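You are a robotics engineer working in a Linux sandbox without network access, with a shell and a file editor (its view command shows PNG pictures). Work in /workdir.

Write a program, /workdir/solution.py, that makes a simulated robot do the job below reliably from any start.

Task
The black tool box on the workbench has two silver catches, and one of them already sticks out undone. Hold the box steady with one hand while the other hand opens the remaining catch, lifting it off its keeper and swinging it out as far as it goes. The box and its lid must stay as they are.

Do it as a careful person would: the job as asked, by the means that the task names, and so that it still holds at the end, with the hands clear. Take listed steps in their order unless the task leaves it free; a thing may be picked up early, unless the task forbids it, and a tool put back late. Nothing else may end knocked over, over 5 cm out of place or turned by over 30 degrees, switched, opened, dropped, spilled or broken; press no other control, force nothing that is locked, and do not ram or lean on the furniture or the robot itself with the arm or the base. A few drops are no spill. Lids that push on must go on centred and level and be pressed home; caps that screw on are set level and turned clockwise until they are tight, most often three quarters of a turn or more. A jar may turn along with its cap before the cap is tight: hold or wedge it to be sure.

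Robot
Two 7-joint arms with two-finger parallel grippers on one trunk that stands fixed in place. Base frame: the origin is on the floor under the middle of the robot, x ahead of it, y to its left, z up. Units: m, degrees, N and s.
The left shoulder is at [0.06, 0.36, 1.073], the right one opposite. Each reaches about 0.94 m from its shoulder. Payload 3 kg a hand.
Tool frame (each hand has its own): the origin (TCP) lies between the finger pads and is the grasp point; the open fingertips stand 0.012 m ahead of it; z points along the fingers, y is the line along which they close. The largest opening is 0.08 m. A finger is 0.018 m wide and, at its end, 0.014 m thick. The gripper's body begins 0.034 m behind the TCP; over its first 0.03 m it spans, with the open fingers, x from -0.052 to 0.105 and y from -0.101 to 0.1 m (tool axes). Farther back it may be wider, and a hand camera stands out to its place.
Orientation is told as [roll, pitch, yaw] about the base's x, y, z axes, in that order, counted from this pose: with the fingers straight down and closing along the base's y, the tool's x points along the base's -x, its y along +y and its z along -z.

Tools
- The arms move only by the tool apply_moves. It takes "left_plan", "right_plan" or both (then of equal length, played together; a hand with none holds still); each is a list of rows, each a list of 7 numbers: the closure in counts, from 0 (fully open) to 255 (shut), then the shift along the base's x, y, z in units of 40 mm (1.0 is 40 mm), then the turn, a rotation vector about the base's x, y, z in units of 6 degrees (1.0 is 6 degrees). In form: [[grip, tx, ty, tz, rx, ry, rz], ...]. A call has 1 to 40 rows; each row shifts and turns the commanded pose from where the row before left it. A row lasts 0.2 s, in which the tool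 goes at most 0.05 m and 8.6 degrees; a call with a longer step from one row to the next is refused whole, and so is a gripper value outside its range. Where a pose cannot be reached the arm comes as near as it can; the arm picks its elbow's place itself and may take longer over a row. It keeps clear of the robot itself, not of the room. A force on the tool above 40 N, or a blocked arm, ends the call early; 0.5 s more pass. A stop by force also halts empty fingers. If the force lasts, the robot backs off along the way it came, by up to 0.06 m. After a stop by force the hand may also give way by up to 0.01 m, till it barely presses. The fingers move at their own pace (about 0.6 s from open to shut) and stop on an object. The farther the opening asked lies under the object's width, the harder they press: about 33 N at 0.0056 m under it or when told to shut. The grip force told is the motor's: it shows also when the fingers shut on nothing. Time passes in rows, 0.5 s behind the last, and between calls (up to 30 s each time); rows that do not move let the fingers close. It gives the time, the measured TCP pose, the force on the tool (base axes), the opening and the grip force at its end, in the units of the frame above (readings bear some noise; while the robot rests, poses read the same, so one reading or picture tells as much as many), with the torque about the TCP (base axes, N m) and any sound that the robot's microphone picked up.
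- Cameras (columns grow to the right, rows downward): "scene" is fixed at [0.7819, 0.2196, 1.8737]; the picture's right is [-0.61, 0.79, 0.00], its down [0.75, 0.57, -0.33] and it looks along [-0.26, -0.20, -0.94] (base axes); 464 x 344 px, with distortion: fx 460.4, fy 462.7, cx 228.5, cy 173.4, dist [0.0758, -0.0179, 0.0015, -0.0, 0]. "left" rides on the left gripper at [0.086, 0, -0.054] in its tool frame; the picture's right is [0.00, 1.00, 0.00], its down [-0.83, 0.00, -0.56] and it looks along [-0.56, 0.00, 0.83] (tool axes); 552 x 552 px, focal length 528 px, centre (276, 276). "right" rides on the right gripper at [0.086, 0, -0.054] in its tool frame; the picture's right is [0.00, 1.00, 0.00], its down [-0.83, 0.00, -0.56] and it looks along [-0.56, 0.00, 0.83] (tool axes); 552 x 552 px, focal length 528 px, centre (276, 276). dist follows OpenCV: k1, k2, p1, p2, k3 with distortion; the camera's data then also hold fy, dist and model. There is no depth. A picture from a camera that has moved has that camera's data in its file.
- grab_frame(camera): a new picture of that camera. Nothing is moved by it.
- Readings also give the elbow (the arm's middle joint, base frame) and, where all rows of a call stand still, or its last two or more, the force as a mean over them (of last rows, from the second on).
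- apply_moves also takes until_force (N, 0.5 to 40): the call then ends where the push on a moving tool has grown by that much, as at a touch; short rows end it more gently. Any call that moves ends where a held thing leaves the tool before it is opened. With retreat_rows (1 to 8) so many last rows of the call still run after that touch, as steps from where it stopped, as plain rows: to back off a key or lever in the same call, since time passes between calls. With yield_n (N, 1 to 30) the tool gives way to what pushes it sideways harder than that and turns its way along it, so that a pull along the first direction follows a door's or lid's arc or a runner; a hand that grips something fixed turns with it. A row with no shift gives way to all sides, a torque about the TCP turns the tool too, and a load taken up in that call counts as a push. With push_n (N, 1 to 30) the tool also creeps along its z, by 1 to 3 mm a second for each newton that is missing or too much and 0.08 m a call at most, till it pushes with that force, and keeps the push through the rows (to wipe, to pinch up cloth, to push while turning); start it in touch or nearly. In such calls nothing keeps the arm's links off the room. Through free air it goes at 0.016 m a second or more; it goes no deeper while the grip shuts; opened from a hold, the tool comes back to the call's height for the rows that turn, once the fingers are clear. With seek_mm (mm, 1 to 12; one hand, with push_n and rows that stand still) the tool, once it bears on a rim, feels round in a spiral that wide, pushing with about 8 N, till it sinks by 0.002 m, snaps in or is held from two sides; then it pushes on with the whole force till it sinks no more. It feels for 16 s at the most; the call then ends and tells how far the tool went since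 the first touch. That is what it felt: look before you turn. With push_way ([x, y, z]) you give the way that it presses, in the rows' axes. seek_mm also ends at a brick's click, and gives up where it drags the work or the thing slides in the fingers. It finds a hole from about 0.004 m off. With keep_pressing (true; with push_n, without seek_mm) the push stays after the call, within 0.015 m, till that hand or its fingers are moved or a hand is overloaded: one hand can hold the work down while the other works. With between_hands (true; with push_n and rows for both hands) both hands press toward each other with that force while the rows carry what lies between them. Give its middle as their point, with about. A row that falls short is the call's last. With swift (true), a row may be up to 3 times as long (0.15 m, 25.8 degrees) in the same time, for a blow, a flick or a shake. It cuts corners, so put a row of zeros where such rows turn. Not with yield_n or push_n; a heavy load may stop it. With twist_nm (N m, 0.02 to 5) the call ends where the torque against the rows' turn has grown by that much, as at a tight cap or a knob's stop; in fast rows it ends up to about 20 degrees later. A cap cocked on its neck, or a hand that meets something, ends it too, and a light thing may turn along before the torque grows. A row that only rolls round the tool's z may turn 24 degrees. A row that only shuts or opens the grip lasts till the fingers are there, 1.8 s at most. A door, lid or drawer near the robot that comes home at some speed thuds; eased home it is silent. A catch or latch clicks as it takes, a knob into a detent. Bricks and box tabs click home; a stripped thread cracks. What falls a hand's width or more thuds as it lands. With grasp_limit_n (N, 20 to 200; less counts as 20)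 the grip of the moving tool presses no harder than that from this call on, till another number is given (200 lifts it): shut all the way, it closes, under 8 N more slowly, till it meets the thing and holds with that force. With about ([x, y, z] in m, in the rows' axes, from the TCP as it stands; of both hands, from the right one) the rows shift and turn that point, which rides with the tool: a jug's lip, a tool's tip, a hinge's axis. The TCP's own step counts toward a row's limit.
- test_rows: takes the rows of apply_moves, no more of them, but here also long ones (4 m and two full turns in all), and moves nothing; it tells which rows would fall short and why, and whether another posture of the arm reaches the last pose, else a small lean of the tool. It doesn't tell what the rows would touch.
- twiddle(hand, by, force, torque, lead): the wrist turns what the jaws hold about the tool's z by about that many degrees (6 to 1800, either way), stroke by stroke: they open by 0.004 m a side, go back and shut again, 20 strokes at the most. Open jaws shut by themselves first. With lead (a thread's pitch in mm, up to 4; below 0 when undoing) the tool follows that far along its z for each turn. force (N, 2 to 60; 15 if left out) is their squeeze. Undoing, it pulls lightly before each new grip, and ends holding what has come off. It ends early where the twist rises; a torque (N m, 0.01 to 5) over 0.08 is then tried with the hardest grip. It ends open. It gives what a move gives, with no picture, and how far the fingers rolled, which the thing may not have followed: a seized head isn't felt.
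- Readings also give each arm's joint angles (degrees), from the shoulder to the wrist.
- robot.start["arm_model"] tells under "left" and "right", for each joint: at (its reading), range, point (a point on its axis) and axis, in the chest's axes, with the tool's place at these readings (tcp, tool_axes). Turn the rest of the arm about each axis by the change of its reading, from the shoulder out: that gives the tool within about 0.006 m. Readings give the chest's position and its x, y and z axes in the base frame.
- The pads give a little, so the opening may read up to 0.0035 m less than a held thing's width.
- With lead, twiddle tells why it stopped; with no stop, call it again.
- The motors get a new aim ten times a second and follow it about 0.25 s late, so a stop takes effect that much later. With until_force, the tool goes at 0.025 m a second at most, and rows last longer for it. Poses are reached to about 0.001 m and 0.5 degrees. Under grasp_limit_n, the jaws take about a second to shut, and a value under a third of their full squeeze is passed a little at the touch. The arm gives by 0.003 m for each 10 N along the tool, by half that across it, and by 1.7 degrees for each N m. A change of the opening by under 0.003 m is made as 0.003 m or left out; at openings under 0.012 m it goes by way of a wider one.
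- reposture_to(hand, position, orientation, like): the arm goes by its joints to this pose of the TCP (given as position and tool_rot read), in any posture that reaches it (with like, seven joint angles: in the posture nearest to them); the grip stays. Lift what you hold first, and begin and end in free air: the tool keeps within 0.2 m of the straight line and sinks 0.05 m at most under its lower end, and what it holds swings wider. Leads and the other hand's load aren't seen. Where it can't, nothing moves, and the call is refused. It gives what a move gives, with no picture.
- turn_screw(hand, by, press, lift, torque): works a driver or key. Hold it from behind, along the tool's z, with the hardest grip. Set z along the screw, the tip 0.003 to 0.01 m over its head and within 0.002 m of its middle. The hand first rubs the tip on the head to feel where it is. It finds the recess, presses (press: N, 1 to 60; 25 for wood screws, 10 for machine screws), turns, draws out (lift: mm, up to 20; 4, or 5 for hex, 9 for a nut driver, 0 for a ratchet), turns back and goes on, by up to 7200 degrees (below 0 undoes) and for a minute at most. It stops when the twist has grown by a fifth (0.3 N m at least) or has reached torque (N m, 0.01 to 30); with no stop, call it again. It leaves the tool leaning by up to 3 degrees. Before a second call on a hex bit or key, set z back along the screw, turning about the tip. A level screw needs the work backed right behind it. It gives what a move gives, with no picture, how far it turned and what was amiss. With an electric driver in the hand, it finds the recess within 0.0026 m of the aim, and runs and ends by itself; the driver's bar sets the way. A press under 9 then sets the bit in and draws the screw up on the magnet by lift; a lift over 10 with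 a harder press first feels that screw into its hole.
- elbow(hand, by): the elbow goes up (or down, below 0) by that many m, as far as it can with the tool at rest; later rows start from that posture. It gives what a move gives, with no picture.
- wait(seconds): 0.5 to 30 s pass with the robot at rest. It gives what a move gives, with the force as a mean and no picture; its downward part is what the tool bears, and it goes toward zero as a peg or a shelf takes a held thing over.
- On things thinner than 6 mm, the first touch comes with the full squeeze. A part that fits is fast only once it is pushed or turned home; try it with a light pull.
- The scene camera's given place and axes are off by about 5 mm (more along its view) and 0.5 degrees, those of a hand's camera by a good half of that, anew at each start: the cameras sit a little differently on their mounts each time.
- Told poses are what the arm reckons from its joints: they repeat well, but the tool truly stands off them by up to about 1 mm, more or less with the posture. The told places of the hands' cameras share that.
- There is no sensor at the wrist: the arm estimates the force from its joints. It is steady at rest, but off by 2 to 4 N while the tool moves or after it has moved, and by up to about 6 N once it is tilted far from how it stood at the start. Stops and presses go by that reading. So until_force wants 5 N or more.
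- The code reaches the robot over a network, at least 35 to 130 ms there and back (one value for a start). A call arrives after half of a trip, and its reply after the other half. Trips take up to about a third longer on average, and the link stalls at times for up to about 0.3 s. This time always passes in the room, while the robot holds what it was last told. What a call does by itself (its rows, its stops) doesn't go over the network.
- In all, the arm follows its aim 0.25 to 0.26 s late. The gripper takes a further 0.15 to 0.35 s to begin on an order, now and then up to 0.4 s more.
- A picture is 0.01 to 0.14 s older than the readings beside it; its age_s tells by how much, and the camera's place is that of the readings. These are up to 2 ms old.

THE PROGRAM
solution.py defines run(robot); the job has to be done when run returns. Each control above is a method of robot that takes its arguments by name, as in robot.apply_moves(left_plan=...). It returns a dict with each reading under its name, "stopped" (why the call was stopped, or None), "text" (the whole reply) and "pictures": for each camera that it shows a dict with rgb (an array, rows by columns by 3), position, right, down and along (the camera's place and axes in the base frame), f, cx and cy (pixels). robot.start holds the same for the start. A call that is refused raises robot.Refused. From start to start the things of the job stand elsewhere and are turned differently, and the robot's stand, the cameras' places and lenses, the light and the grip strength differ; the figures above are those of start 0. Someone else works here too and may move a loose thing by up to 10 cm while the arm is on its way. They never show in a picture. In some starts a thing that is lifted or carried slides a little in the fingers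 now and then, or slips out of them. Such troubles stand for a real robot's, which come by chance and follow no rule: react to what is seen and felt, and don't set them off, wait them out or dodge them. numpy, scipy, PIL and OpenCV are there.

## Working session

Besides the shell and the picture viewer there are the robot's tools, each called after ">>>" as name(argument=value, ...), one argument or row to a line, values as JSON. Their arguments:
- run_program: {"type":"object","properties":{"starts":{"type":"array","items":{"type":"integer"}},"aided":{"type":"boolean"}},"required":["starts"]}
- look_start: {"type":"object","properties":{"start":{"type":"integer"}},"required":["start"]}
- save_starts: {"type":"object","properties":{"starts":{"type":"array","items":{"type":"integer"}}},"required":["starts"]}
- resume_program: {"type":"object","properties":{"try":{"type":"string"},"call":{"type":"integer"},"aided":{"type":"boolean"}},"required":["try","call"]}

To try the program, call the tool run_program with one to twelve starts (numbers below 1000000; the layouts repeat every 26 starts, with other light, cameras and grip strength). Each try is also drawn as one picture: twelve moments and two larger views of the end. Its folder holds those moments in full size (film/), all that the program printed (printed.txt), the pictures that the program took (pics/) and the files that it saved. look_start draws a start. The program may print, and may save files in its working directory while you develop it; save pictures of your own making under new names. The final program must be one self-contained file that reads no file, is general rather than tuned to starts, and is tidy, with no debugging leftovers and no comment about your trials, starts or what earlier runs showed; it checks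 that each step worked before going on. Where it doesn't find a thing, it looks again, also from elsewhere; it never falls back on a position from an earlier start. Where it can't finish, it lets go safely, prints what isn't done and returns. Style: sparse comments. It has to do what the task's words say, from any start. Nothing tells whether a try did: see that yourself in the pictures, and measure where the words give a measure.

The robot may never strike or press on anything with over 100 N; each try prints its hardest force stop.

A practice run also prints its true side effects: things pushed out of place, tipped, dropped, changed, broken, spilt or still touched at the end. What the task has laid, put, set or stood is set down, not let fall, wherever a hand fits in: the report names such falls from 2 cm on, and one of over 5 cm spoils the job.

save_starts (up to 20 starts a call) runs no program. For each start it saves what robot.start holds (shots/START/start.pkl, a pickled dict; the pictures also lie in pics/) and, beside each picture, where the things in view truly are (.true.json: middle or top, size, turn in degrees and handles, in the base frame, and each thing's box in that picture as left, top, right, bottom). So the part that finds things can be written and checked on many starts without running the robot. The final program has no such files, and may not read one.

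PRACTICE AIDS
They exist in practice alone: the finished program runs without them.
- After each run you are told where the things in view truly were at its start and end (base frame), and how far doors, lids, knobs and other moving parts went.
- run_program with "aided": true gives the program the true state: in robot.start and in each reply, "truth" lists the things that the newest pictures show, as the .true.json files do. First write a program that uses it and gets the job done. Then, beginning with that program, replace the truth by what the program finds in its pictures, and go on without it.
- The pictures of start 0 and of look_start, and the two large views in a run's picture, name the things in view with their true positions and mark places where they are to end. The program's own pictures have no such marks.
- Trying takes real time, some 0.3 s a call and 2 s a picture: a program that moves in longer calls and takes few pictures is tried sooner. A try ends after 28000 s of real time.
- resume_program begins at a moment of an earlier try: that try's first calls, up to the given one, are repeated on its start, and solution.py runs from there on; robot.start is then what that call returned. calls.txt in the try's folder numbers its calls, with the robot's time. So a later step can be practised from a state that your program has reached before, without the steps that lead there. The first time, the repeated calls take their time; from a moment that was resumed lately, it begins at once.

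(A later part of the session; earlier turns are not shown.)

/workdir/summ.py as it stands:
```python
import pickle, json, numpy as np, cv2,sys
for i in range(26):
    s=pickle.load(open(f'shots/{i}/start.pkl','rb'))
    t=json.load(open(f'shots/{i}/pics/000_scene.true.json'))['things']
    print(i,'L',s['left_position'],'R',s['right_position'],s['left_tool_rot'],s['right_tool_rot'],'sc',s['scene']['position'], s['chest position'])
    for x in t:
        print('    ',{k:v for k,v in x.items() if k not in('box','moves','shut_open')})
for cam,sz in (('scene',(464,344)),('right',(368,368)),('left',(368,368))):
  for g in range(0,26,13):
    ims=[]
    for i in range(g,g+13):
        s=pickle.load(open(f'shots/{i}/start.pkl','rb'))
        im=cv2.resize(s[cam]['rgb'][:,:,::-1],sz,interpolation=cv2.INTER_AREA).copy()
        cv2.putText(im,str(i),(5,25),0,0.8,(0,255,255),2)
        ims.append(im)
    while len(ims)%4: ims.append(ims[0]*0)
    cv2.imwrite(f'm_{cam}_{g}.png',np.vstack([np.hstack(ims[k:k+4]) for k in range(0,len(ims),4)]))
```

```bash
cd /workdir; sed -i "s/s\['scene'\]/s['pictures']['scene']/; s/s\[cam\]/s['pictures'][cam]/" summ.py; python3 summ.py
```

```text
0 L [0.4901, 0.4591, 1.2011] R [0.4848, -0.0148, 1.2211] [0.0, 0.1, 0.0] [0.0, 0.0, 0.1] sc [0.7819 0.2196 1.8737] [0.0001, 0.0001, 1.073]
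     {'name': 'tool box', 'centre': [0.68, 0.097, 0.921], 'size': [0.4, 0.208, 0.123], 'yaw': -90.0, 'tilt': 0, 'foot_top_z': [0.86, 0.983]}
     {'name': 'left tool box catch', 'centre': [0.56, 0.209, 0.987], 'axis': [0.0, -1.0, 0.0], 'pivot': [0.566, 0.209, 0.956], 'now': 0.0}
     {'name': 'right tool box catch', 'centre': [0.536, -0.015, 0.945], 'axis': [0.0, -1.0, 0.0], 'pivot': [0.566, -0.015, 0.956], 'now': 100.0}
     {'name': 'tool box lid', 'centre': [0.677, 0.097, 1.027], 'handles': [[0.573, 0.097, 0.99]], 'axis': [0.0, 1.0, 0.0], 'pivot': [0.786, 0.097, 0.984], 'now': -0.0}
1 L [0.5174, 0.2871, 1.2163] R [0.4948, -0.2043, 1.1894] [0.0, 0.0, 0.0] [0.0, -0.1, 0.0] sc [0.5633 0.2464 1.8741] [-0.0001, -0.0, 1.073]
     {'name': 'tool box', 'centre': [0.657, -0.035, 0.921], 'size': [0.4, 0.208, 0.123], 'yaw': -97.0, 'tilt': 0, 'foot_top_z': [0.86, 0.983]}
     {'name': 'left tool box catch', 'centre': [0.552, 0.091, 0.987], 'axis': [-0.13, -0.99, 0.0], 'pivot': [0.558, 0.09, 0.956], 'now': 0.0}
     {'name': 'right tool box catch', 'centre': [0.5, -0.128, 0.945], 'axis': [-0.13, -0.99, 0.0], 'pivot': [0.53, -0.132, 0.956], 'now': 100.0}
     {'name': 'tool box lid', 'centre': [0.654, -0.035, 1.027], 'handles': [[0.551, -0.022, 0.99]], 'axis': [0.13, 0.99, 0.0], 'pivot': [0.762, -0.048, 0.984], 'now': -0.0}
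     {'name': 'right started nail', 'centre': [0.88, 0.255, 0.956], 'axis': [0.0, 0.0, -1.0], 'now': 0.0}
2 L [0.5142, 0.2807, 1.1583] R [0.6367, -0.2424, 1.1783] [0.0, 0.0, 0.0] [0.0, 0.0, 0.0] sc [0.3131 0.168  1.8476] [0.0002, -0.0001, 1.073]
     {'name': 'tool box', 'centre': [0.674, -0.021, 0.921], 'size': [0.4, 0.208, 0.123], 'yaw': -88.0, 'tilt': 0, 'foot_top_z': [0.86, 0.983]}
     {'name': 'left tool box catch', 'centre': [0.55, 0.086, 0.987], 'axis': [0.04, -1.0, 0.0], 'pivot': [0.556, 0.087, 0.956], 'now': 0.0}
     {'name': 'tool box lid', 'centre': [0.671, -0.021, 1.027], 'handles': [[0.567, -0.025, 0.99]], 'axis': [-0.04, 1.0, 0.0], 'pivot': [0.78, -0.017, 0.984], 'now': -0.0}
     {'name': 'right tool box catch', 'centre': [0.535, -0.138, 0.945], 'axis': [0.04, -1.0, 0.0], 'pivot': [0.564, -0.137, 0.956], 'now': 100.0}
     {'name': 'tester switch', 'centre': [0.893, -0.375, 0.896], 'axis': [0.0, -1.0, 0.0], 'now': 0.0}
     {'name': 'right started nail', 'centre': [0.88, 0.255, 0.956], 'axis': [0.0, 0.0, -1.0], 'now': 0.0}
     {'name': 'left started nail', 'centre': [0.88, 0.365, 0.956], 'axis': [0.0, 0.0, -1.0], 'now': 0.0}
3 L [0.6146, 0.1107, 1.2177] R [0.5228, -0.3269, 1.139] [0.0, 0.1, 0.0] [0.0, -0.1, 0.0] sc [ 0.6115 -0.0856  1.8188] [0.0001, -0.0001, 1.0729]
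     {'name': 'tool box', 'centre': [0.595, 0.002, 0.921], 'size': [0.4, 0.208, 0.123], 'yaw': 81.0, 'tilt': 0, 'foot_top_z': [0.86, 0.983]}
     {'name': 'left tool box catch', 'centre': [0.697, -0.127, 0.987], 'axis': [0.15, 0.99, 0.0], 'pivot': [0.691, -0.126, 0.956], 'now': 0.0}
     {'name': 'tool box lid', 'centre': [0.598, 0.001, 1.027], 'handles': [[0.701, -0.014, 0.99]], 'axis': [-0.15, -0.99, 0.0], 'pivot': [0.49, 0.018, 0.984], 'now': -0.0}
     {'name': 'right tool box catch', 'centre': [0.754, 0.091, 0.945], 'axis': [0.15, 0.99, 0.0], 'pivot': [0.725, 0.095, 0.956], 'now': 100.0}
     {'name': 'right started nail', 'centre': [0.83, 0.255, 0.956], 'axis': [0.0, 0.0, -1.0], 'now': 0.0}
     {'name': 'bench hammer', 'centre': [0.804, 0.02, 0.873], 'size': [0.301, 0.092, 0.028], 'yaw': 88.0, 'tilt': 1, 'foot_top_z': [0.858, 0.889]}
     {'name': 'tester switch', 'centre': [0.843, -0.375, 0.896], 'axis': [0.0, -1.0, 0.0], 'now': 0.0}
     {'name': 'block with batten', 'centre': [0.83, 0.31, 0.901], 'size': [0.22, 0.096, 0.082], 'yaw': -90.0, 'tilt': 0, 'foot_top_z': [0.86, 0.942]}
4 L [0.4864, 0.185, 1.2145] R [0.4889, -0.2687, 1.1869] [0.0, 0.0, 0.0] [0.0, 0.0, 0.0] sc [ 0.6977 -0.221   2.2522] [0.0001, -0.0, 1.073]
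     {'name': 'tool box', 'centre': [0.699, -0.146, 0.921], 'size': [0.4, 0.208, 0.123], 'yaw': -83.0, 'tilt': 0, 'foot_top_z': [0.86, 0.983]}
     {'name': 'left tool box catch', 'centre': [0.566, -0.05, 0.987], 'axis': [0.12, -0.99, 0.0], 'pivot': [0.572, -0.049, 0.956], 'now': 0.0}
     {'name': 'right tool box catch', 'centre': [0.57, -0.275, 0.945], 'axis': [0.12, -0.99, 0.0], 'pivot': [0.599, -0.271, 0.956], 'now': 100.0}
     {'name': 'tool box lid', 'centre': [0.696, -0.146, 1.027], 'handles': [[0.593, -0.159, 0.99]], 'axis': [-0.12, 0.99, 0.0], 'pivot': [0.804, -0.133, 0.984], 'now': -0.0}
5 L [0.5287, 0.2321, 1.139] R [0.6329, -0.2414, 1.1773] [0.0, 0.0, 0.0] [0.0, 0.1, -0.1] sc [0.8249 0.2642 2.1734] [-0.0003, -0.0002, 1.0731]
     {'name': 'tool box', 'centre': [0.646, -0.059, 0.921], 'size': [0.4, 0.208, 0.123], 'yaw': -84.0, 'tilt': 0, 'foot_top_z': [0.86, 0.983]}
     {'name': 'left tool box catch', 'centre': [0.515, 0.039, 0.987], 'axis': [0.11, -0.99, 0.0], 'pivot': [0.52, 0.04, 0.956], 'now': 0.0}
     {'name': 'tool box lid', 'centre': [0.643, -0.059, 1.027], 'handles': [[0.54, -0.071, 0.99]], 'axis': [-0.11, 0.99, 0.0], 'pivot': [0.751, -0.048, 0.984], 'now': -0.0}
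     {'name': 'right tool box catch', 'centre': [0.515, -0.186, 0.945], 'axis': [0.11, -0.99, 0.0], 'pivot': [0.545, -0.183, 0.956], 'now': 100.0}
     {'name': 'right started nail', 'centre': [0.88, 0.205, 0.956], 'axis': [0.0, 0.0, -1.0], 'now': 0.0}
     {'name': 'left started nail', 'centre': [0.88, 0.315, 0.956], 'axis': [0.0, 0.0, -1.0], 'now': 0.0}
     {'name': 'tester switch', 'centre': [0.893, -0.425, 0.896], 'axis': [0.0, -1.0, 0.0], 'now': 0.0}
     {'name': 'block with batten', 'centre': [0.88, 0.26, 0.901], 'size': [0.22, 0.096, 0.082], 'yaw': -90.0, 'tilt': 0, 'foot_top_z': [0.86, 0.942]}
     {'name': 'bench hammer', 'centre': [0.854, -0.03, 0.873], 'size': [0.301, 0.092, 0.028], 'yaw': 88.0, 'tilt': 1, 'foot_top_z': [0.858, 0.889]}
     {'name': 'oak offcut', 'centre': [0.97, -0.23, 0.88], 'size': [0.2, 0.1, 0.04], 'yaw': -90.0, 'tilt': 0, 'foot_top_z': [0.86, 0.9]}
6 L [0.5995, 0.1977, 1.1854] R [0.5847, -0.3171, 1.1998] [0.0, 0.0, 0.0] [0.0, 0.0, 0.0] sc [ 0.4976 -0.0043  1.8848] [0.0001, 0.0001, 1.073]
     {'name': 'tool box', 'centre': [0.667, -0.083, 0.921], 'size': [0.4, 0.208, 0.123], 'yaw': -86.0, 'tilt': 0, 'foot_top_z': [0.86, 0.983]}
     {'name': 'left tool box catch', 'centre': [0.539, 0.02, 0.987], 'axis': [0.07, -1.0, 0.0], 'pivot': [0.545, 0.02, 0.956], 'now': 0.0}
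     {'name': 'right tool box catch', 'centre': [0.532, -0.205, 0.945], 'axis': [0.07, -1.0, 0.0], 'pivot': [0.562, -0.203, 0.956], 'now': 100.0}
     {'name': 'tool box lid', 'centre': [0.664, -0.083, 1.027], 'handles': [[0.56, -0.091, 0.99]], 'axis': [-0.07, 1.0, 0.0], 'pivot': [0.773, -0.075, 0.984], 'now': -0.0}
     {'name': 'right started nail', 'centre': [0.88, 0.205, 0.956], 'axis': [0.0, 0.0, -1.0], 'now': 0.0}
     {'name': 'left started nail', 'centre': [0.88, 0.315, 0.956], 'axis': [0.0, 0.0, -1.0], 'now': 0.0}
     {'name': 'block with batten', 'centre': [0.88, 0.26, 0.901], 'size': [0.22, 0.096, 0.082], 'yaw': -90.0, 'tilt': 0, 'foot_top_z': [0.86, 0.942]}
     {'name': 'bench hammer', 'centre': [0.854, -0.03, 0.873], 'size': [0.301, 0.092, 0.028], 'yaw': 88.0, 'tilt': 1, 'foot_top_z': [0.858, 0.889]}
     {'name': 'tester switch', 'centre': [0.893, -0.425, 0.896], 'axis': [0.0, -1.0, 0.0], 'now': 0.0}
7 L [0.5612, 0.1541, 1.2022] R [0.5038, -0.4191, 1.1817] [0.0, 0.0, 0.0] [0.0, 0.1, 0.0] sc [ 0.6133 -0.2346  1.898 ] [0.0002, 0.0, 1.0731]
     {'name': 'tool box', 'centre': [0.645, -0.209, 0.921], 'size': [0.4, 0.208, 0.123], 'yaw': -89.0, 'tilt': 0, 'foot_top_z': [0.86, 0.983]}
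     {'name': 'left tool box catch', 'centre': [0.523, -0.099, 0.987], 'axis': [0.02, -1.0, 0.0], 'pivot': [0.529, -0.099, 0.956], 'now': 0.0}
     {'name': 'right tool box catch', 'centre': [0.503, -0.324, 0.945], 'axis': [0.02, -1.0, 0.0], 'pivot': [0.533, -0.323, 0.956], 'now': 100.0}
     {'name': 'tool box lid', 'centre': [0.642, -0.209, 1.027], 'handles': [[0.538, -0.211, 0.99]], 'axis': [-0.02, 1.0, 0.0], 'pivot': [0.751, -0.207, 0.984], 'now': -0.0}
     {'name': 'right started nail', 'centre': [0.88, 0.255, 0.956], 'axis': [0.0, 0.0, -1.0], 'now': 0.0}
     {'name': 'bench hammer', 'centre': [0.854, 0.02, 0.873], 'size': [0.301, 0.092, 0.028], 'yaw': 88.0, 'tilt': 1, 'foot_top_z': [0.858, 0.889]}
8 L [0.369, 0.4007, 1.1308] R [0.526, -0.0112, 1.1908] [0.0, 0.1, 0.0] [0.0, 0.0, 0.0] sc [0.7658 0.1824 1.823 ] [-0.0001, -0.0001, 1.0731]
     {'name': 'tool box', 'centre': [0.63, 0.15, 0.921], 'size': [0.4, 0.208, 0.123], 'yaw': -91.0, 'tilt': 0, 'foot_top_z': [0.86, 0.983]}
     {'name': 'left tool box catch', 'centre': [0.512, 0.264, 0.987], 'axis': [-0.02, -1.0, 0.0], 'pivot': [0.518, 0.264, 0.956], 'now': 0.0}
     {'name': 'tool box lid', 'centre': [0.627, 0.15, 1.027], 'handles': [[0.523, 0.152, 0.99]], 'axis': [0.02, 1.0, 0.0], 'pivot': [0.736, 0.148, 0.984], 'now': -0.0}
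     {'name': 'right tool box catch', 'centre': [0.484, 0.041, 0.945], 'axis': [-0.02, -1.0, 0.0], 'pivot': [0.514, 0.04, 0.956], 'now': 100.0}
9 L [0.4444, 0.3502, 1.2175] R [0.5299, -0.0591, 1.1451] [0.0, 0.0, 0.0] [0.0, 0.0, 0.0] sc [0.3332 0.1341 1.8512] [-0.0001, 0.0, 1.0729]
     {'name': 'tool box', 'centre': [0.708, 0.11, 0.921], 'size': [0.4, 0.208, 0.123], 'yaw': -82.0, 'tilt': 0, 'foot_top_z': [0.86, 0.983]}
     {'name': 'left tool box catch', 'centre': [0.574, 0.204, 0.987], 'axis': [0.14, -0.99, 0.0], 'pivot': [0.58, 0.205, 0.956], 'now': 0.0}
     {'name': 'right tool box catch', 'centre': [0.581, -0.021, 0.945], 'axis': [0.14, -0.99, 0.0], 'pivot': [0.611, -0.017, 0.956], 'now': 100.0}
     {'name': 'tool box lid', 'centre': [0.705, 0.11, 1.027], 'handles': [[0.602, 0.095, 0.99]], 'axis': [-0.14, 0.99, 0.0], 'pivot': [0.813, 0.125, 0.984], 'now': -0.0}
10 L [0.5537, 0.322, 1.2056] R [0.5173, -0.1382, 1.1972] [0.1, 0.2, 0.0] [0.0, 0.0, 0.0] sc [0.6986 0.2236 1.8733] [-0.0002, 0.0001, 1.0729]
     {'name': 'tool box', 'centre': [0.638, -0.028, 0.921], 'size': [0.4, 0.208, 0.123], 'yaw': -96.0, 'tilt': 0, 'foot_top_z': [0.86, 0.983]}
     {'name': 'left tool box catch', 'centre': [0.531, 0.096, 0.987], 'axis': [-0.11, -0.99, 0.0], 'pivot': [0.537, 0.096, 0.956], 'now': 0.0}
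     {'name': 'tool box lid', 'centre': [0.635, -0.028, 1.027], 'handles': [[0.532, -0.017, 0.99]], 'axis': [0.11, 0.99, 0.0], 'pivot': [0.743, -0.04, 0.984], 'now': -0.0}
     {'name': 'right tool box catch', 'centre': [0.483, -0.124, 0.945], 'axis': [-0.11, -0.99, 0.0], 'pivot': [0.513, -0.127, 0.956], 'now': 100.0}
     {'name': 'left started nail', 'centre': [0.88, 0.365, 0.956], 'axis': [0.0, 0.0, -1.0], 'now': 0.0}
     {'name': 'right started nail', 'centre': [0.88, 0.255, 0.956], 'axis': [0.0, 0.0, -1.0], 'now': 0.0}
     {'name': 'block with batten', 'centre': [0.88, 0.31, 0.901], 'size': [0.22, 0.096, 0.082], 'yaw': -90.0, 'tilt': 0, 'foot_top_z': [0.86, 0.942]}
11 L [0.5196, 0.0813, 1.1689] R [0.4722, -0.2751, 1.1954] [0.0, -0.1, -0.1] [0.0, 0.0, 0.0] sc [ 0.4886 -0.2801  1.8822] [-0.0, -0.0001, 1.073]
     {'name': 'tool box', 'centre': [0.662, -0.199, 0.921], 'size': [0.4, 0.208, 0.123], 'yaw': -87.0, 'tilt': 0, 'foot_top_z': [0.86, 0.983]}
     {'name': 'left tool box catch', 'centre': [0.535, -0.095, 0.987], 'axis': [0.06, -1.0, 0.0], 'pivot': [0.541, -0.094, 0.956], 'now': 0.0}
     {'name': 'right tool box catch', 'centre': [0.525, -0.32, 0.945], 'axis': [0.06, -1.0, 0.0], 'pivot': [0.555, -0.318, 0.956], 'now': 100.0}
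     {'name': 'tool box lid', 'centre': [0.659, -0.199, 1.027], 'handles': [[0.555, -0.206, 0.99]], 'axis': [-0.06, 1.0, 0.0], 'pivot': [0.768, -0.193, 0.984], 'now': -0.0}
     {'name': 'right started nail', 'centre': [0.88, 0.205, 0.956], 'axis': [0.0, 0.0, -1.0], 'now': 0.0}
     {'name': 'bench hammer', 'centre': [0.854, -0.03, 0.873], 'size': [0.301, 0.092, 0.028], 'yaw': 88.0, 'tilt': 1, 'foot_top_z': [0.858, 0.889]}
12 L [0.5598, 0.3171, 1.1788] R [0.629, -0.2466, 1.1995] [0.0, 0.0, 0.0] [0.0, 0.0, 0.0] sc [ 0.614  -0.2386  1.8835] [0.0, -0.0, 1.0731]
     {'name': 'tool box', 'centre': [0.717, -0.074, 0.921], 'size': [0.4, 0.208, 0.123], 'yaw': -91.0, 'tilt': 0, 'foot_top_z': [0.86, 0.983]}
     {'name': 'left tool box catch', 'centre': [0.599, 0.04, 0.987], 'axis': [-0.01, -1.0, 0.0], 'pivot': [0.605, 0.039, 0.956], 'now': 0.0}
     {'name': 'tool box lid', 'centre': [0.714, -0.074, 1.027], 'handles': [[0.61, -0.073, 0.99]], 'axis': [0.01, 1.0, 0.0], 'pivot': [0.823, -0.076, 0.984], 'now': -0.0}
     {'name': 'right tool box catch', 'centre': [0.572, -0.184, 0.945], 'axis': [-0.01, -1.0, 0.0], 'pivot': [0.601, -0.185, 0.956], 'now': 100.0}
     {'name': 'right started nail', 'centre': [0.93, 0.305, 0.956], 'axis': [0.0, 0.0, -1.0], 'now': 0.0}
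     {'name': 'left started nail', 'centre': [0.93, 0.415, 0.956], 'axis': [0.0, 0.0, -1.0], 'now': 0.0}
     {'name': 'tester switch', 'centre': [0.943, -0.325, 0.896], 'axis': [0.0, -1.0, 0.0], 'now': 0.0}
13 L [0.333, 0.0432, 1.1357] R [0.5599, -0.3435, 1.181] [0.0, 0.0, 0.0] [0.0, 0.0, 0.0] sc [ 0.6283 -0.2144  1.8418] [0.0, 0.0, 1.0729]
     {'name': 'tool box', 'centre': [0.58, -0.176, 0.921], 'size': [0.4, 0.208, 0.123], 'yaw': -92.0, 'tilt': 0, 'foot_top_z': [0.86, 0.983]}
     {'name': 'left tool box catch', 'centre': [0.463, -0.06, 0.987], 'axis': [-0.03, -1.0, 0.0], 'pivot': [0.469, -0.061, 0.956], 'now': 0.0}
     {'name': 'tool box lid', 'centre': [0.577, -0.176, 1.027], 'handles': [[0.473, -0.173, 0.99]], 'axis': [0.03, 1.0, 0.0], 'pivot': [0.686, -0.179, 0.984], 'now': -0.0}
     {'name': 'right tool box catch', 'centre': [0.433, -0.284, 0.945], 'axis': [-0.03, -1.0, 0.0], 'pivot': [0.463, -0.285, 0.956], 'now': 100.0}
     {'name': 'tester switch', 'centre': [0.843, -0.375, 0.896], 'axis': [0.0, -1.0, 0.0], 'now': 0.0}
14 L [0.6219, 0.2189, 1.1254] R [0.6357, -0.2729, 1.1997] [0.0, 0.0, 0.0] [0.0, 0.0, 0.0] sc [ 0.419  -0.0047  1.9036] [0.0001, -0.0001, 1.073]
     {'name': 'tool box', 'centre': [0.663, -0.126, 0.921], 'size': [0.4, 0.208, 0.123], 'yaw': -96.0, 'tilt': 0, 'foot_top_z': [0.86, 0.983]}
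     {'name': 'left tool box catch', 'centre': [0.555, -0.002, 0.987], 'axis': [-0.1, -0.99, 0.0], 'pivot': [0.561, -0.003, 0.956], 'now': 0.0}
     {'name': 'tool box lid', 'centre': [0.66, -0.126, 1.027], 'handles': [[0.557, -0.115, 0.99]], 'axis': [0.1, 0.99, 0.0], 'pivot': [0.768, -0.137, 0.984], 'now': -0.0}
     {'name': 'right tool box catch', 'centre': [0.508, -0.223, 0.945], 'axis': [-0.1, -0.99, 0.0], 'pivot': [0.538, -0.226, 0.956], 'now': 100.0}
     {'name': 'right started nail', 'centre': [0.88, 0.255, 0.956], 'axis': [0.0, 0.0, -1.0], 'now': 0.0}
     {'name': 'left started nail', 'centre': [0.88, 0.365, 0.956], 'axis': [0.0, 0.0, -1.0], 'now': 0.0}
     {'name': 'bench hammer', 'centre': [0.854, 0.02, 0.873], 'size': [0.301, 0.092, 0.028], 'yaw': 88.0, 'tilt': 1, 'foot_top_z': [0.858, 0.889]}
     {'name': 'block with batten', 'centre': [0.88, 0.31, 0.901], 'size': [0.22, 0.096, 0.082], 'yaw': -90.0, 'tilt': 0, 'foot_top_z': [0.86, 0.942]}
     {'name': 'tester switch', 'centre': [0.893, -0.375, 0.896], 'axis': [0.0, -1.0, 0.0], 'now': 0.0}
     {'name': 'steel plate', 'centre': [0.94, 0.05, 0.866], 'size': [0.15, 0.1, 0.012], 'yaw': -90.0, 'tilt': 0, 'foot_top_z': [0.86, 0.872]}
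15 L [0.5222, 0.3565, 1.122] R [0.6169, -0.1461, 1.2024] [0.0, 0.0, -0.1] [0.0, 0.0, 0.0] sc [0.6041 0.3923 1.8513] [0.0001, 0.0, 1.073]
     {'name': 'tool box', 'centre': [0.638, -0.014, 0.921], 'size': [0.4, 0.208, 0.123], 'yaw': -96.0, 'tilt': 0, 'foot_top_z': [0.86, 0.983]}
     {'name': 'left tool box catch', 'centre': [0.531, 0.11, 0.987], 'axis': [-0.11, -0.99, 0.0], 'pivot': [0.537, 0.11, 0.956], 'now': 0.0}
     {'name': 'tool box lid', 'centre': [0.635, -0.014, 1.027], 'handles': [[0.532, -0.003, 0.99]], 'axis': [0.11, 0.99, 0.0], 'pivot': [0.743, -0.026, 0.984], 'now': -0.0}
     {'name': 'right tool box catch', 'centre': [0.483, -0.11, 0.945], 'axis': [-0.11, -0.99, 0.0], 'pivot': [0.513, -0.113, 0.956], 'now': 100.0}
     {'name': 'block with batten', 'centre': [0.88, 0.36, 0.901], 'size': [0.22, 0.096, 0.082], 'yaw': -90.0, 'tilt': 0, 'foot_top_z': [0.86, 0.942]}
     {'name': 'tester switch', 'centre': [0.893, -0.325, 0.896], 'axis': [0.0, -1.0, 0.0], 'now': 0.0}
16 L [0.6145, 0.3046, 1.1489] R [0.5563, -0.2507, 1.2281] [0.0, 0.0, 0.0] [0.0, 0.0, 0.0] sc [0.6288 0.1687 1.9136] [0.0001, 0.0001, 1.073]
     {'name': 'tool box', 'centre': [0.653, -0.094, 0.921], 'size': [0.4, 0.208, 0.123], 'yaw': -100.0, 'tilt': 0, 'foot_top_z': [0.86, 0.983]}
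     {'name': 'left tool box catch', 'centre': [0.553, 0.036, 0.987], 'axis': [-0.17, -0.99, 0.0], 'pivot': [0.559, 0.035, 0.956], 'now': 0.0}
     {'name': 'tool box lid', 'centre': [0.65, -0.094, 1.027], 'handles': [[0.547, -0.076, 0.99]], 'axis': [0.17, 0.99, 0.0], 'pivot': [0.757, -0.112, 0.984], 'now': -0.0}
     {'name': 'right tool box catch', 'centre': [0.492, -0.181, 0.945], 'axis': [-0.17, -0.99, 0.0], 'pivot': [0.522, -0.186, 0.956], 'now': 100.0}
     {'name': 'right started nail', 'centre': [0.88, 0.305, 0.956], 'axis': [0.0, 0.0, -1.0], 'now': 0.0}
     {'name': 'left started nail', 'centre': [0.88, 0.415, 0.956], 'axis': [0.0, 0.0, -1.0], 'now': 0.0}
     {'name': 'block with batten', 'centre': [0.88, 0.36, 0.901], 'size': [0.22, 0.096, 0.082], 'yaw': -90.0, 'tilt': 0, 'foot_top_z': [0.86, 0.942]}
     {'name': 'bench hammer', 'centre': [0.854, 0.07, 0.873], 'size': [0.301, 0.092, 0.028], 'yaw': 88.0, 'tilt': 1, 'foot_top_z': [0.858, 0.889]}
     {'name': 'slotted stop block', 'centre': [0.87, 0.553, 0.875], 'axis': [0.0, -1.0, 0.0], 'now': 0.0}
17 L [0.4527, 0.3229, 1.121] R [0.594, -0.143, 1.1911] [0.0, 0.0, 0.0] [0.1, -0.1, 0.0] sc [0.768  0.1437 1.871 ] [-0.0002, 0.0, 1.0731]
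     {'name': 'tool box', 'centre': [0.652, 0.01, 0.921], 'size': [0.4, 0.208, 0.123], 'yaw': -82.0, 'tilt': 0, 'foot_top_z': [0.86, 0.983]}
     {'name': 'left tool box catch', 'centre': [0.517, 0.103, 0.987], 'axis': [0.15, -0.99, 0.0], 'pivot': [0.523, 0.104, 0.956], 'now': 0.0}
     {'name': 'tool box lid', 'centre': [0.649, 0.009, 1.027], 'handles': [[0.546, -0.006, 0.99]], 'axis': [-0.15, 0.99, 0.0], 'pivot': [0.757, 0.025, 0.984], 'now': -0.0}
     {'name': 'right tool box catch', 'centre': [0.526, -0.122, 0.945], 'axis': [0.15, -0.99, 0.0], 'pivot': [0.556, -0.118, 0.956], 'now': 100.0}
18 L [0.4912, 0.1529, 1.125] R [0.4274, -0.2885, 1.1746] [0.0, 0.0, 0.0] [-0.1, 0.0, 0.1] sc [ 0.638  -0.0825  1.9021] [0.0001, -0.0001, 1.0731]
     {'name': 'tool box', 'centre': [0.701, -0.161, 0.921], 'size': [0.4, 0.208, 0.123], 'yaw': -99.0, 'tilt': 0, 'foot_top_z': [0.86, 0.983]}
     {'name': 'left tool box catch', 'centre': [0.6, -0.032, 0.987], 'axis': [-0.15, -0.99, 0.0], 'pivot': [0.606, -0.033, 0.956], 'now': 0.0}
     {'name': 'right tool box catch', 'centre': [0.542, -0.249, 0.945], 'axis': [-0.15, -0.99, 0.0], 'pivot': [0.571, -0.254, 0.956], 'now': 100.0}
     {'name': 'tool box lid', 'centre': [0.698, -0.161, 1.027], 'handles': [[0.595, -0.144, 0.99]], 'axis': [0.15, 0.99, 0.0], 'pivot': [0.806, -0.177, 0.984], 'now': -0.0}
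19 L [0.5178, 0.3879, 1.1857] R [0.5482, -0.0936, 1.1295] [-0.1, 0.0, 0.0] [0.0, 0.0, 0.0] sc [0.5895 0.2091 1.8898] [-0.0001, -0.0, 1.0731]
     {'name': 'tool box', 'centre': [0.666, 0.074, 0.921], 'size': [0.4, 0.208, 0.123], 'yaw': -92.0, 'tilt': 0, 'foot_top_z': [0.86, 0.983]}
     {'name': 'left tool box catch', 'centre': [0.55, 0.19, 0.987], 'axis': [-0.03, -1.0, 0.0], 'pivot': [0.556, 0.19, 0.956], 'now': 0.0}
     {'name': 'right tool box catch', 'centre': [0.519, -0.033, 0.945], 'axis': [-0.03, -1.0, 0.0], 'pivot': [0.549, -0.034, 0.956], 'now': 100.0}
     {'name': 'tool box lid', 'centre': [0.663, 0.074, 1.027], 'handles': [[0.559, 0.077, 0.99]], 'axis': [0.03, 1.0, 0.0], 'pivot': [0.772, 0.071, 0.984], 'now': -0.0}
     {'name': 'left started nail', 'centre': [0.88, 0.365, 0.956], 'axis': [0.0, 0.0, -1.0], 'now': 0.0}
     {'name': 'right started nail', 'centre': [0.88, 0.255, 0.956], 'axis': [0.0, 0.0, -1.0], 'now': 0.0}
20 L [0.529, 0.2798, 1.1444] R [0.6394, -0.2643, 1.2147] [0.0, 0.0, 0.0] [0.0, 0.0, 0.0] sc [ 0.6656 -0.0518  1.8818] [0.0, 0.0001, 1.0732]
     {'name': 'tool box', 'centre': [0.659, -0.021, 0.921], 'size': [0.4, 0.208, 0.123], 'yaw': -83.0, 'tilt': 0, 'foot_top_z': [0.86, 0.983]}
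     {'name': 'left tool box catch', 'centre': [0.527, 0.076, 0.987], 'axis': [0.12, -0.99, 0.0], 'pivot': [0.532, 0.076, 0.956], 'now': 0.0}
     {'name': 'tool box lid', 'centre': [0.656, -0.021, 1.027], 'handles': [[0.553, -0.034, 0.99]], 'axis': [-0.12, 0.99, 0.0], 'pivot': [0.764, -0.008, 0.984], 'now': -0.0}
     {'name': 'right tool box catch', 'centre': [0.53, -0.15, 0.945], 'axis': [0.12, -0.99, 0.0], 'pivot': [0.559, -0.146, 0.956], 'now': 100.0}
     {'name': 'left started nail', 'centre': [0.88, 0.315, 0.956], 'axis': [0.0, 0.0, -1.0], 'now': 0.0}
     {'name': 'right started nail', 'centre': [0.88, 0.205, 0.956], 'axis': [0.0, 0.0, -1.0], 'now': 0.0}
     {'name': 'block with batten', 'centre': [0.88, 0.26, 0.901], 'size': [0.22, 0.096, 0.082], 'yaw': -90.0, 'tilt': 0, 'foot_top_z': [0.86, 0.942]}
     {'name': 'tester switch', 'centre': [0.893, -0.425, 0.896], 'axis': [0.0, -1.0, 0.0], 'now': 0.0}
21 L [0.3568, 0.3832, 1.1454] R [0.484, -0.0326, 1.2038] [0.0, 0.0, 0.0] [0.0, 0.0, 0.0] sc [0.6214 0.4129 1.8173] [0.0, -0.0, 1.0731]
     {'name': 'tool box', 'centre': [0.587, 0.107, 0.921], 'size': [0.4, 0.208, 0.123], 'yaw': -93.0, 'tilt': 0, 'foot_top_z': [0.86, 0.983]}
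     {'name': 'left tool box catch', 'centre': [0.474, 0.226, 0.987], 'axis': [-0.06, -1.0, 0.0], 'pivot': [0.48, 0.226, 0.956], 'now': 0.0}
     {'name': 'tool box lid', 'centre': [0.584, 0.107, 1.027], 'handles': [[0.48, 0.113, 0.99]], 'axis': [0.06, 1.0, 0.0], 'pivot': [0.693, 0.101, 0.984], 'now': -0.0}
     {'name': 'right tool box catch', 'centre': [0.437, 0.004, 0.945], 'axis': [-0.06, -1.0, 0.0], 'pivot': [0.467, 0.002, 0.956], 'now': 100.0}
22 L [0.5824, 0.3549, 1.1274] R [0.6458, -0.1584, 1.2179] [0.1, 0.2, -0.1] [0.0, 0.0, 0.0] sc [ 0.8047 -0.0317  2.2464] [-0.0002, 0.0, 1.0733]
     {'name': 'tool box', 'centre': [0.661, -0.041, 0.921], 'size': [0.4, 0.208, 0.123], 'yaw': -95.0, 'tilt': 0, 'foot_top_z': [0.86, 0.983]}
     {'name': 'left tool box catch', 'centre': [0.552, 0.081, 0.987], 'axis': [-0.09, -1.0, 0.0], 'pivot': [0.558, 0.081, 0.956], 'now': 0.0}
     {'name': 'tool box lid', 'centre': [0.658, -0.041, 1.027], 'handles': [[0.554, -0.031, 0.99]], 'axis': [0.09, 1.0, 0.0], 'pivot': [0.767, -0.051, 0.984], 'now': -0.0}
     {'name': 'right tool box catch', 'centre': [0.507, -0.139, 0.945], 'axis': [-0.09, -1.0, 0.0], 'pivot': [0.537, -0.142, 0.956], 'now': 100.0}
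     {'name': 'left started nail', 'centre': [0.88, 0.365, 0.956], 'axis': [0.0, 0.0, -1.0], 'now': 0.0}
     {'name': 'right started nail', 'centre': [0.88, 0.255, 0.956], 'axis': [0.0, 0.0, -1.0], 'now': 0.0}
     {'name': 'block with batten', 'centre': [0.88, 0.31, 0.901], 'size': [0.22, 0.096, 0.082], 'yaw': -90.0, 'tilt': 0, 'foot_top_z': [0.86, 0.942]}
     {'name': "stop's hex bolt", 'centre': [0.87, 0.51, 0.89], 'axis': [0.0, 0.0, -1.0], 'pivot': [0.87, 0.51, 0.887], 'now': 0.0}
     {'name': 'slotted stop block', 'centre': [0.87, 0.503, 0.875], 'axis': [0.0, -1.0, 0.0], 'now': 0.0}
     {'name': 'bench hammer', 'centre': [0.854, 0.02, 0.873], 'size': [0.301, 0.092, 0.028], 'yaw': 88.0, 'tilt': 1, 'foot_top_z': [0.858, 0.889]}
23 L [0.5245, 0.4309, 1.2164] R [0.5074, -0.1388, 1.1666] [0.0, 0.0, -0.1] [0.0, 0.0, 0.0] sc [0.8627 0.1623 1.874 ] [-0.0, 0.0, 1.073]
     {'name': 'tool box', 'centre': [0.714, 0.038, 0.921], 'size': [0.4, 0.208, 0.123], 'yaw': -91.0, 'tilt': 0, 'foot_top_z': [0.86, 0.983]}
     {'name': 'left tool box catch', 'centre': [0.597, 0.153, 0.987], 'axis': [-0.02, -1.0, 0.0], 'pivot': [0.603, 0.152, 0.956], 'now': 0.0}
     {'name': 'right tool box catch', 'centre': [0.568, -0.071, 0.945], 'axis': [-0.02, -1.0, 0.0], 'pivot': [0.597, -0.072, 0.956], 'now': 100.0}
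     {'name': 'tool box lid', 'centre': [0.711, 0.038, 1.027], 'handles': [[0.607, 0.04, 0.99]], 'axis': [0.02, 1.0, 0.0], 'pivot': [0.82, 0.035, 0.984], 'now': -0.0}
     {'name': 'vice screw bar', 'centre': [0.535, 0.75, 0.906], 'handles': [[0.533, 0.75, 0.906]], 'axis': [-1.0, 0.0, 0.0], 'pivot': [0.551, 0.75, 0.906], 'now': 0.0}
24 L [0.4428, 0.3949, 1.1911] R [0.5636, -0.0512, 1.1503] [0.0, 0.0, 0.0] [0.0, 0.0, 0.0] sc [0.7277 0.4034 1.841 ] [0.0, 0.0, 1.073]
     {'name': 'tool box', 'centre': [0.693, 0.076, 0.921], 'size': [0.4, 0.208, 0.123], 'yaw': -86.0, 'tilt': 0, 'foot_top_z': [0.86, 0.983]}
     {'name': 'left tool box catch', 'centre': [0.565, 0.179, 0.987], 'axis': [0.07, -1.0, 0.0], 'pivot': [0.571, 0.179, 0.956], 'now': 0.0}
     {'name': 'right tool box catch', 'centre': [0.558, -0.047, 0.945], 'axis': [0.07, -1.0, 0.0], 'pivot': [0.588, -0.044, 0.956], 'now': 100.0}
     {'name': 'tool box lid', 'centre': [0.69, 0.076, 1.027], 'handles': [[0.586, 0.068, 0.99]], 'axis': [-0.07, 1.0, 0.0], 'pivot': [0.799, 0.084, 0.984], 'now': -0.0}
25 L [0.4375, 0.2907, 1.1555] R [0.591, -0.2156, 1.1914] [0.0, 0.0, 0.0] [0.0, 0.0, 0.0] sc [ 0.584  -0.1427  1.878 ] [-0.0001, -0.0002, 1.073]
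     {'name': 'tool box', 'centre': [0.712, -0.012, 0.921], 'size': [0.4, 0.208, 0.123], 'yaw': -88.0, 'tilt': 0, 'foot_top_z': [0.86, 0.983]}
     {'name': 'left tool box catch', 'centre': [0.588, 0.095, 0.987], 'axis': [0.04, -1.0, 0.0], 'pivot': [0.594, 0.095, 0.956], 'now': 0.0}
     {'name': 'right tool box catch', 'centre': [0.573, -0.13, 0.945], 'axis': [0.04, -1.0, 0.0], 'pivot': [0.603, -0.129, 0.956], 'now': 100.0}
     {'name': 'tool box lid', 'centre': [0.709, -0.012, 1.027], 'handles': [[0.605, -0.016, 0.99]], 'axis': [-0.04, 1.0, 0.0], 'pivot': [0.818, -0.008, 0.984], 'now': -0.0}
```

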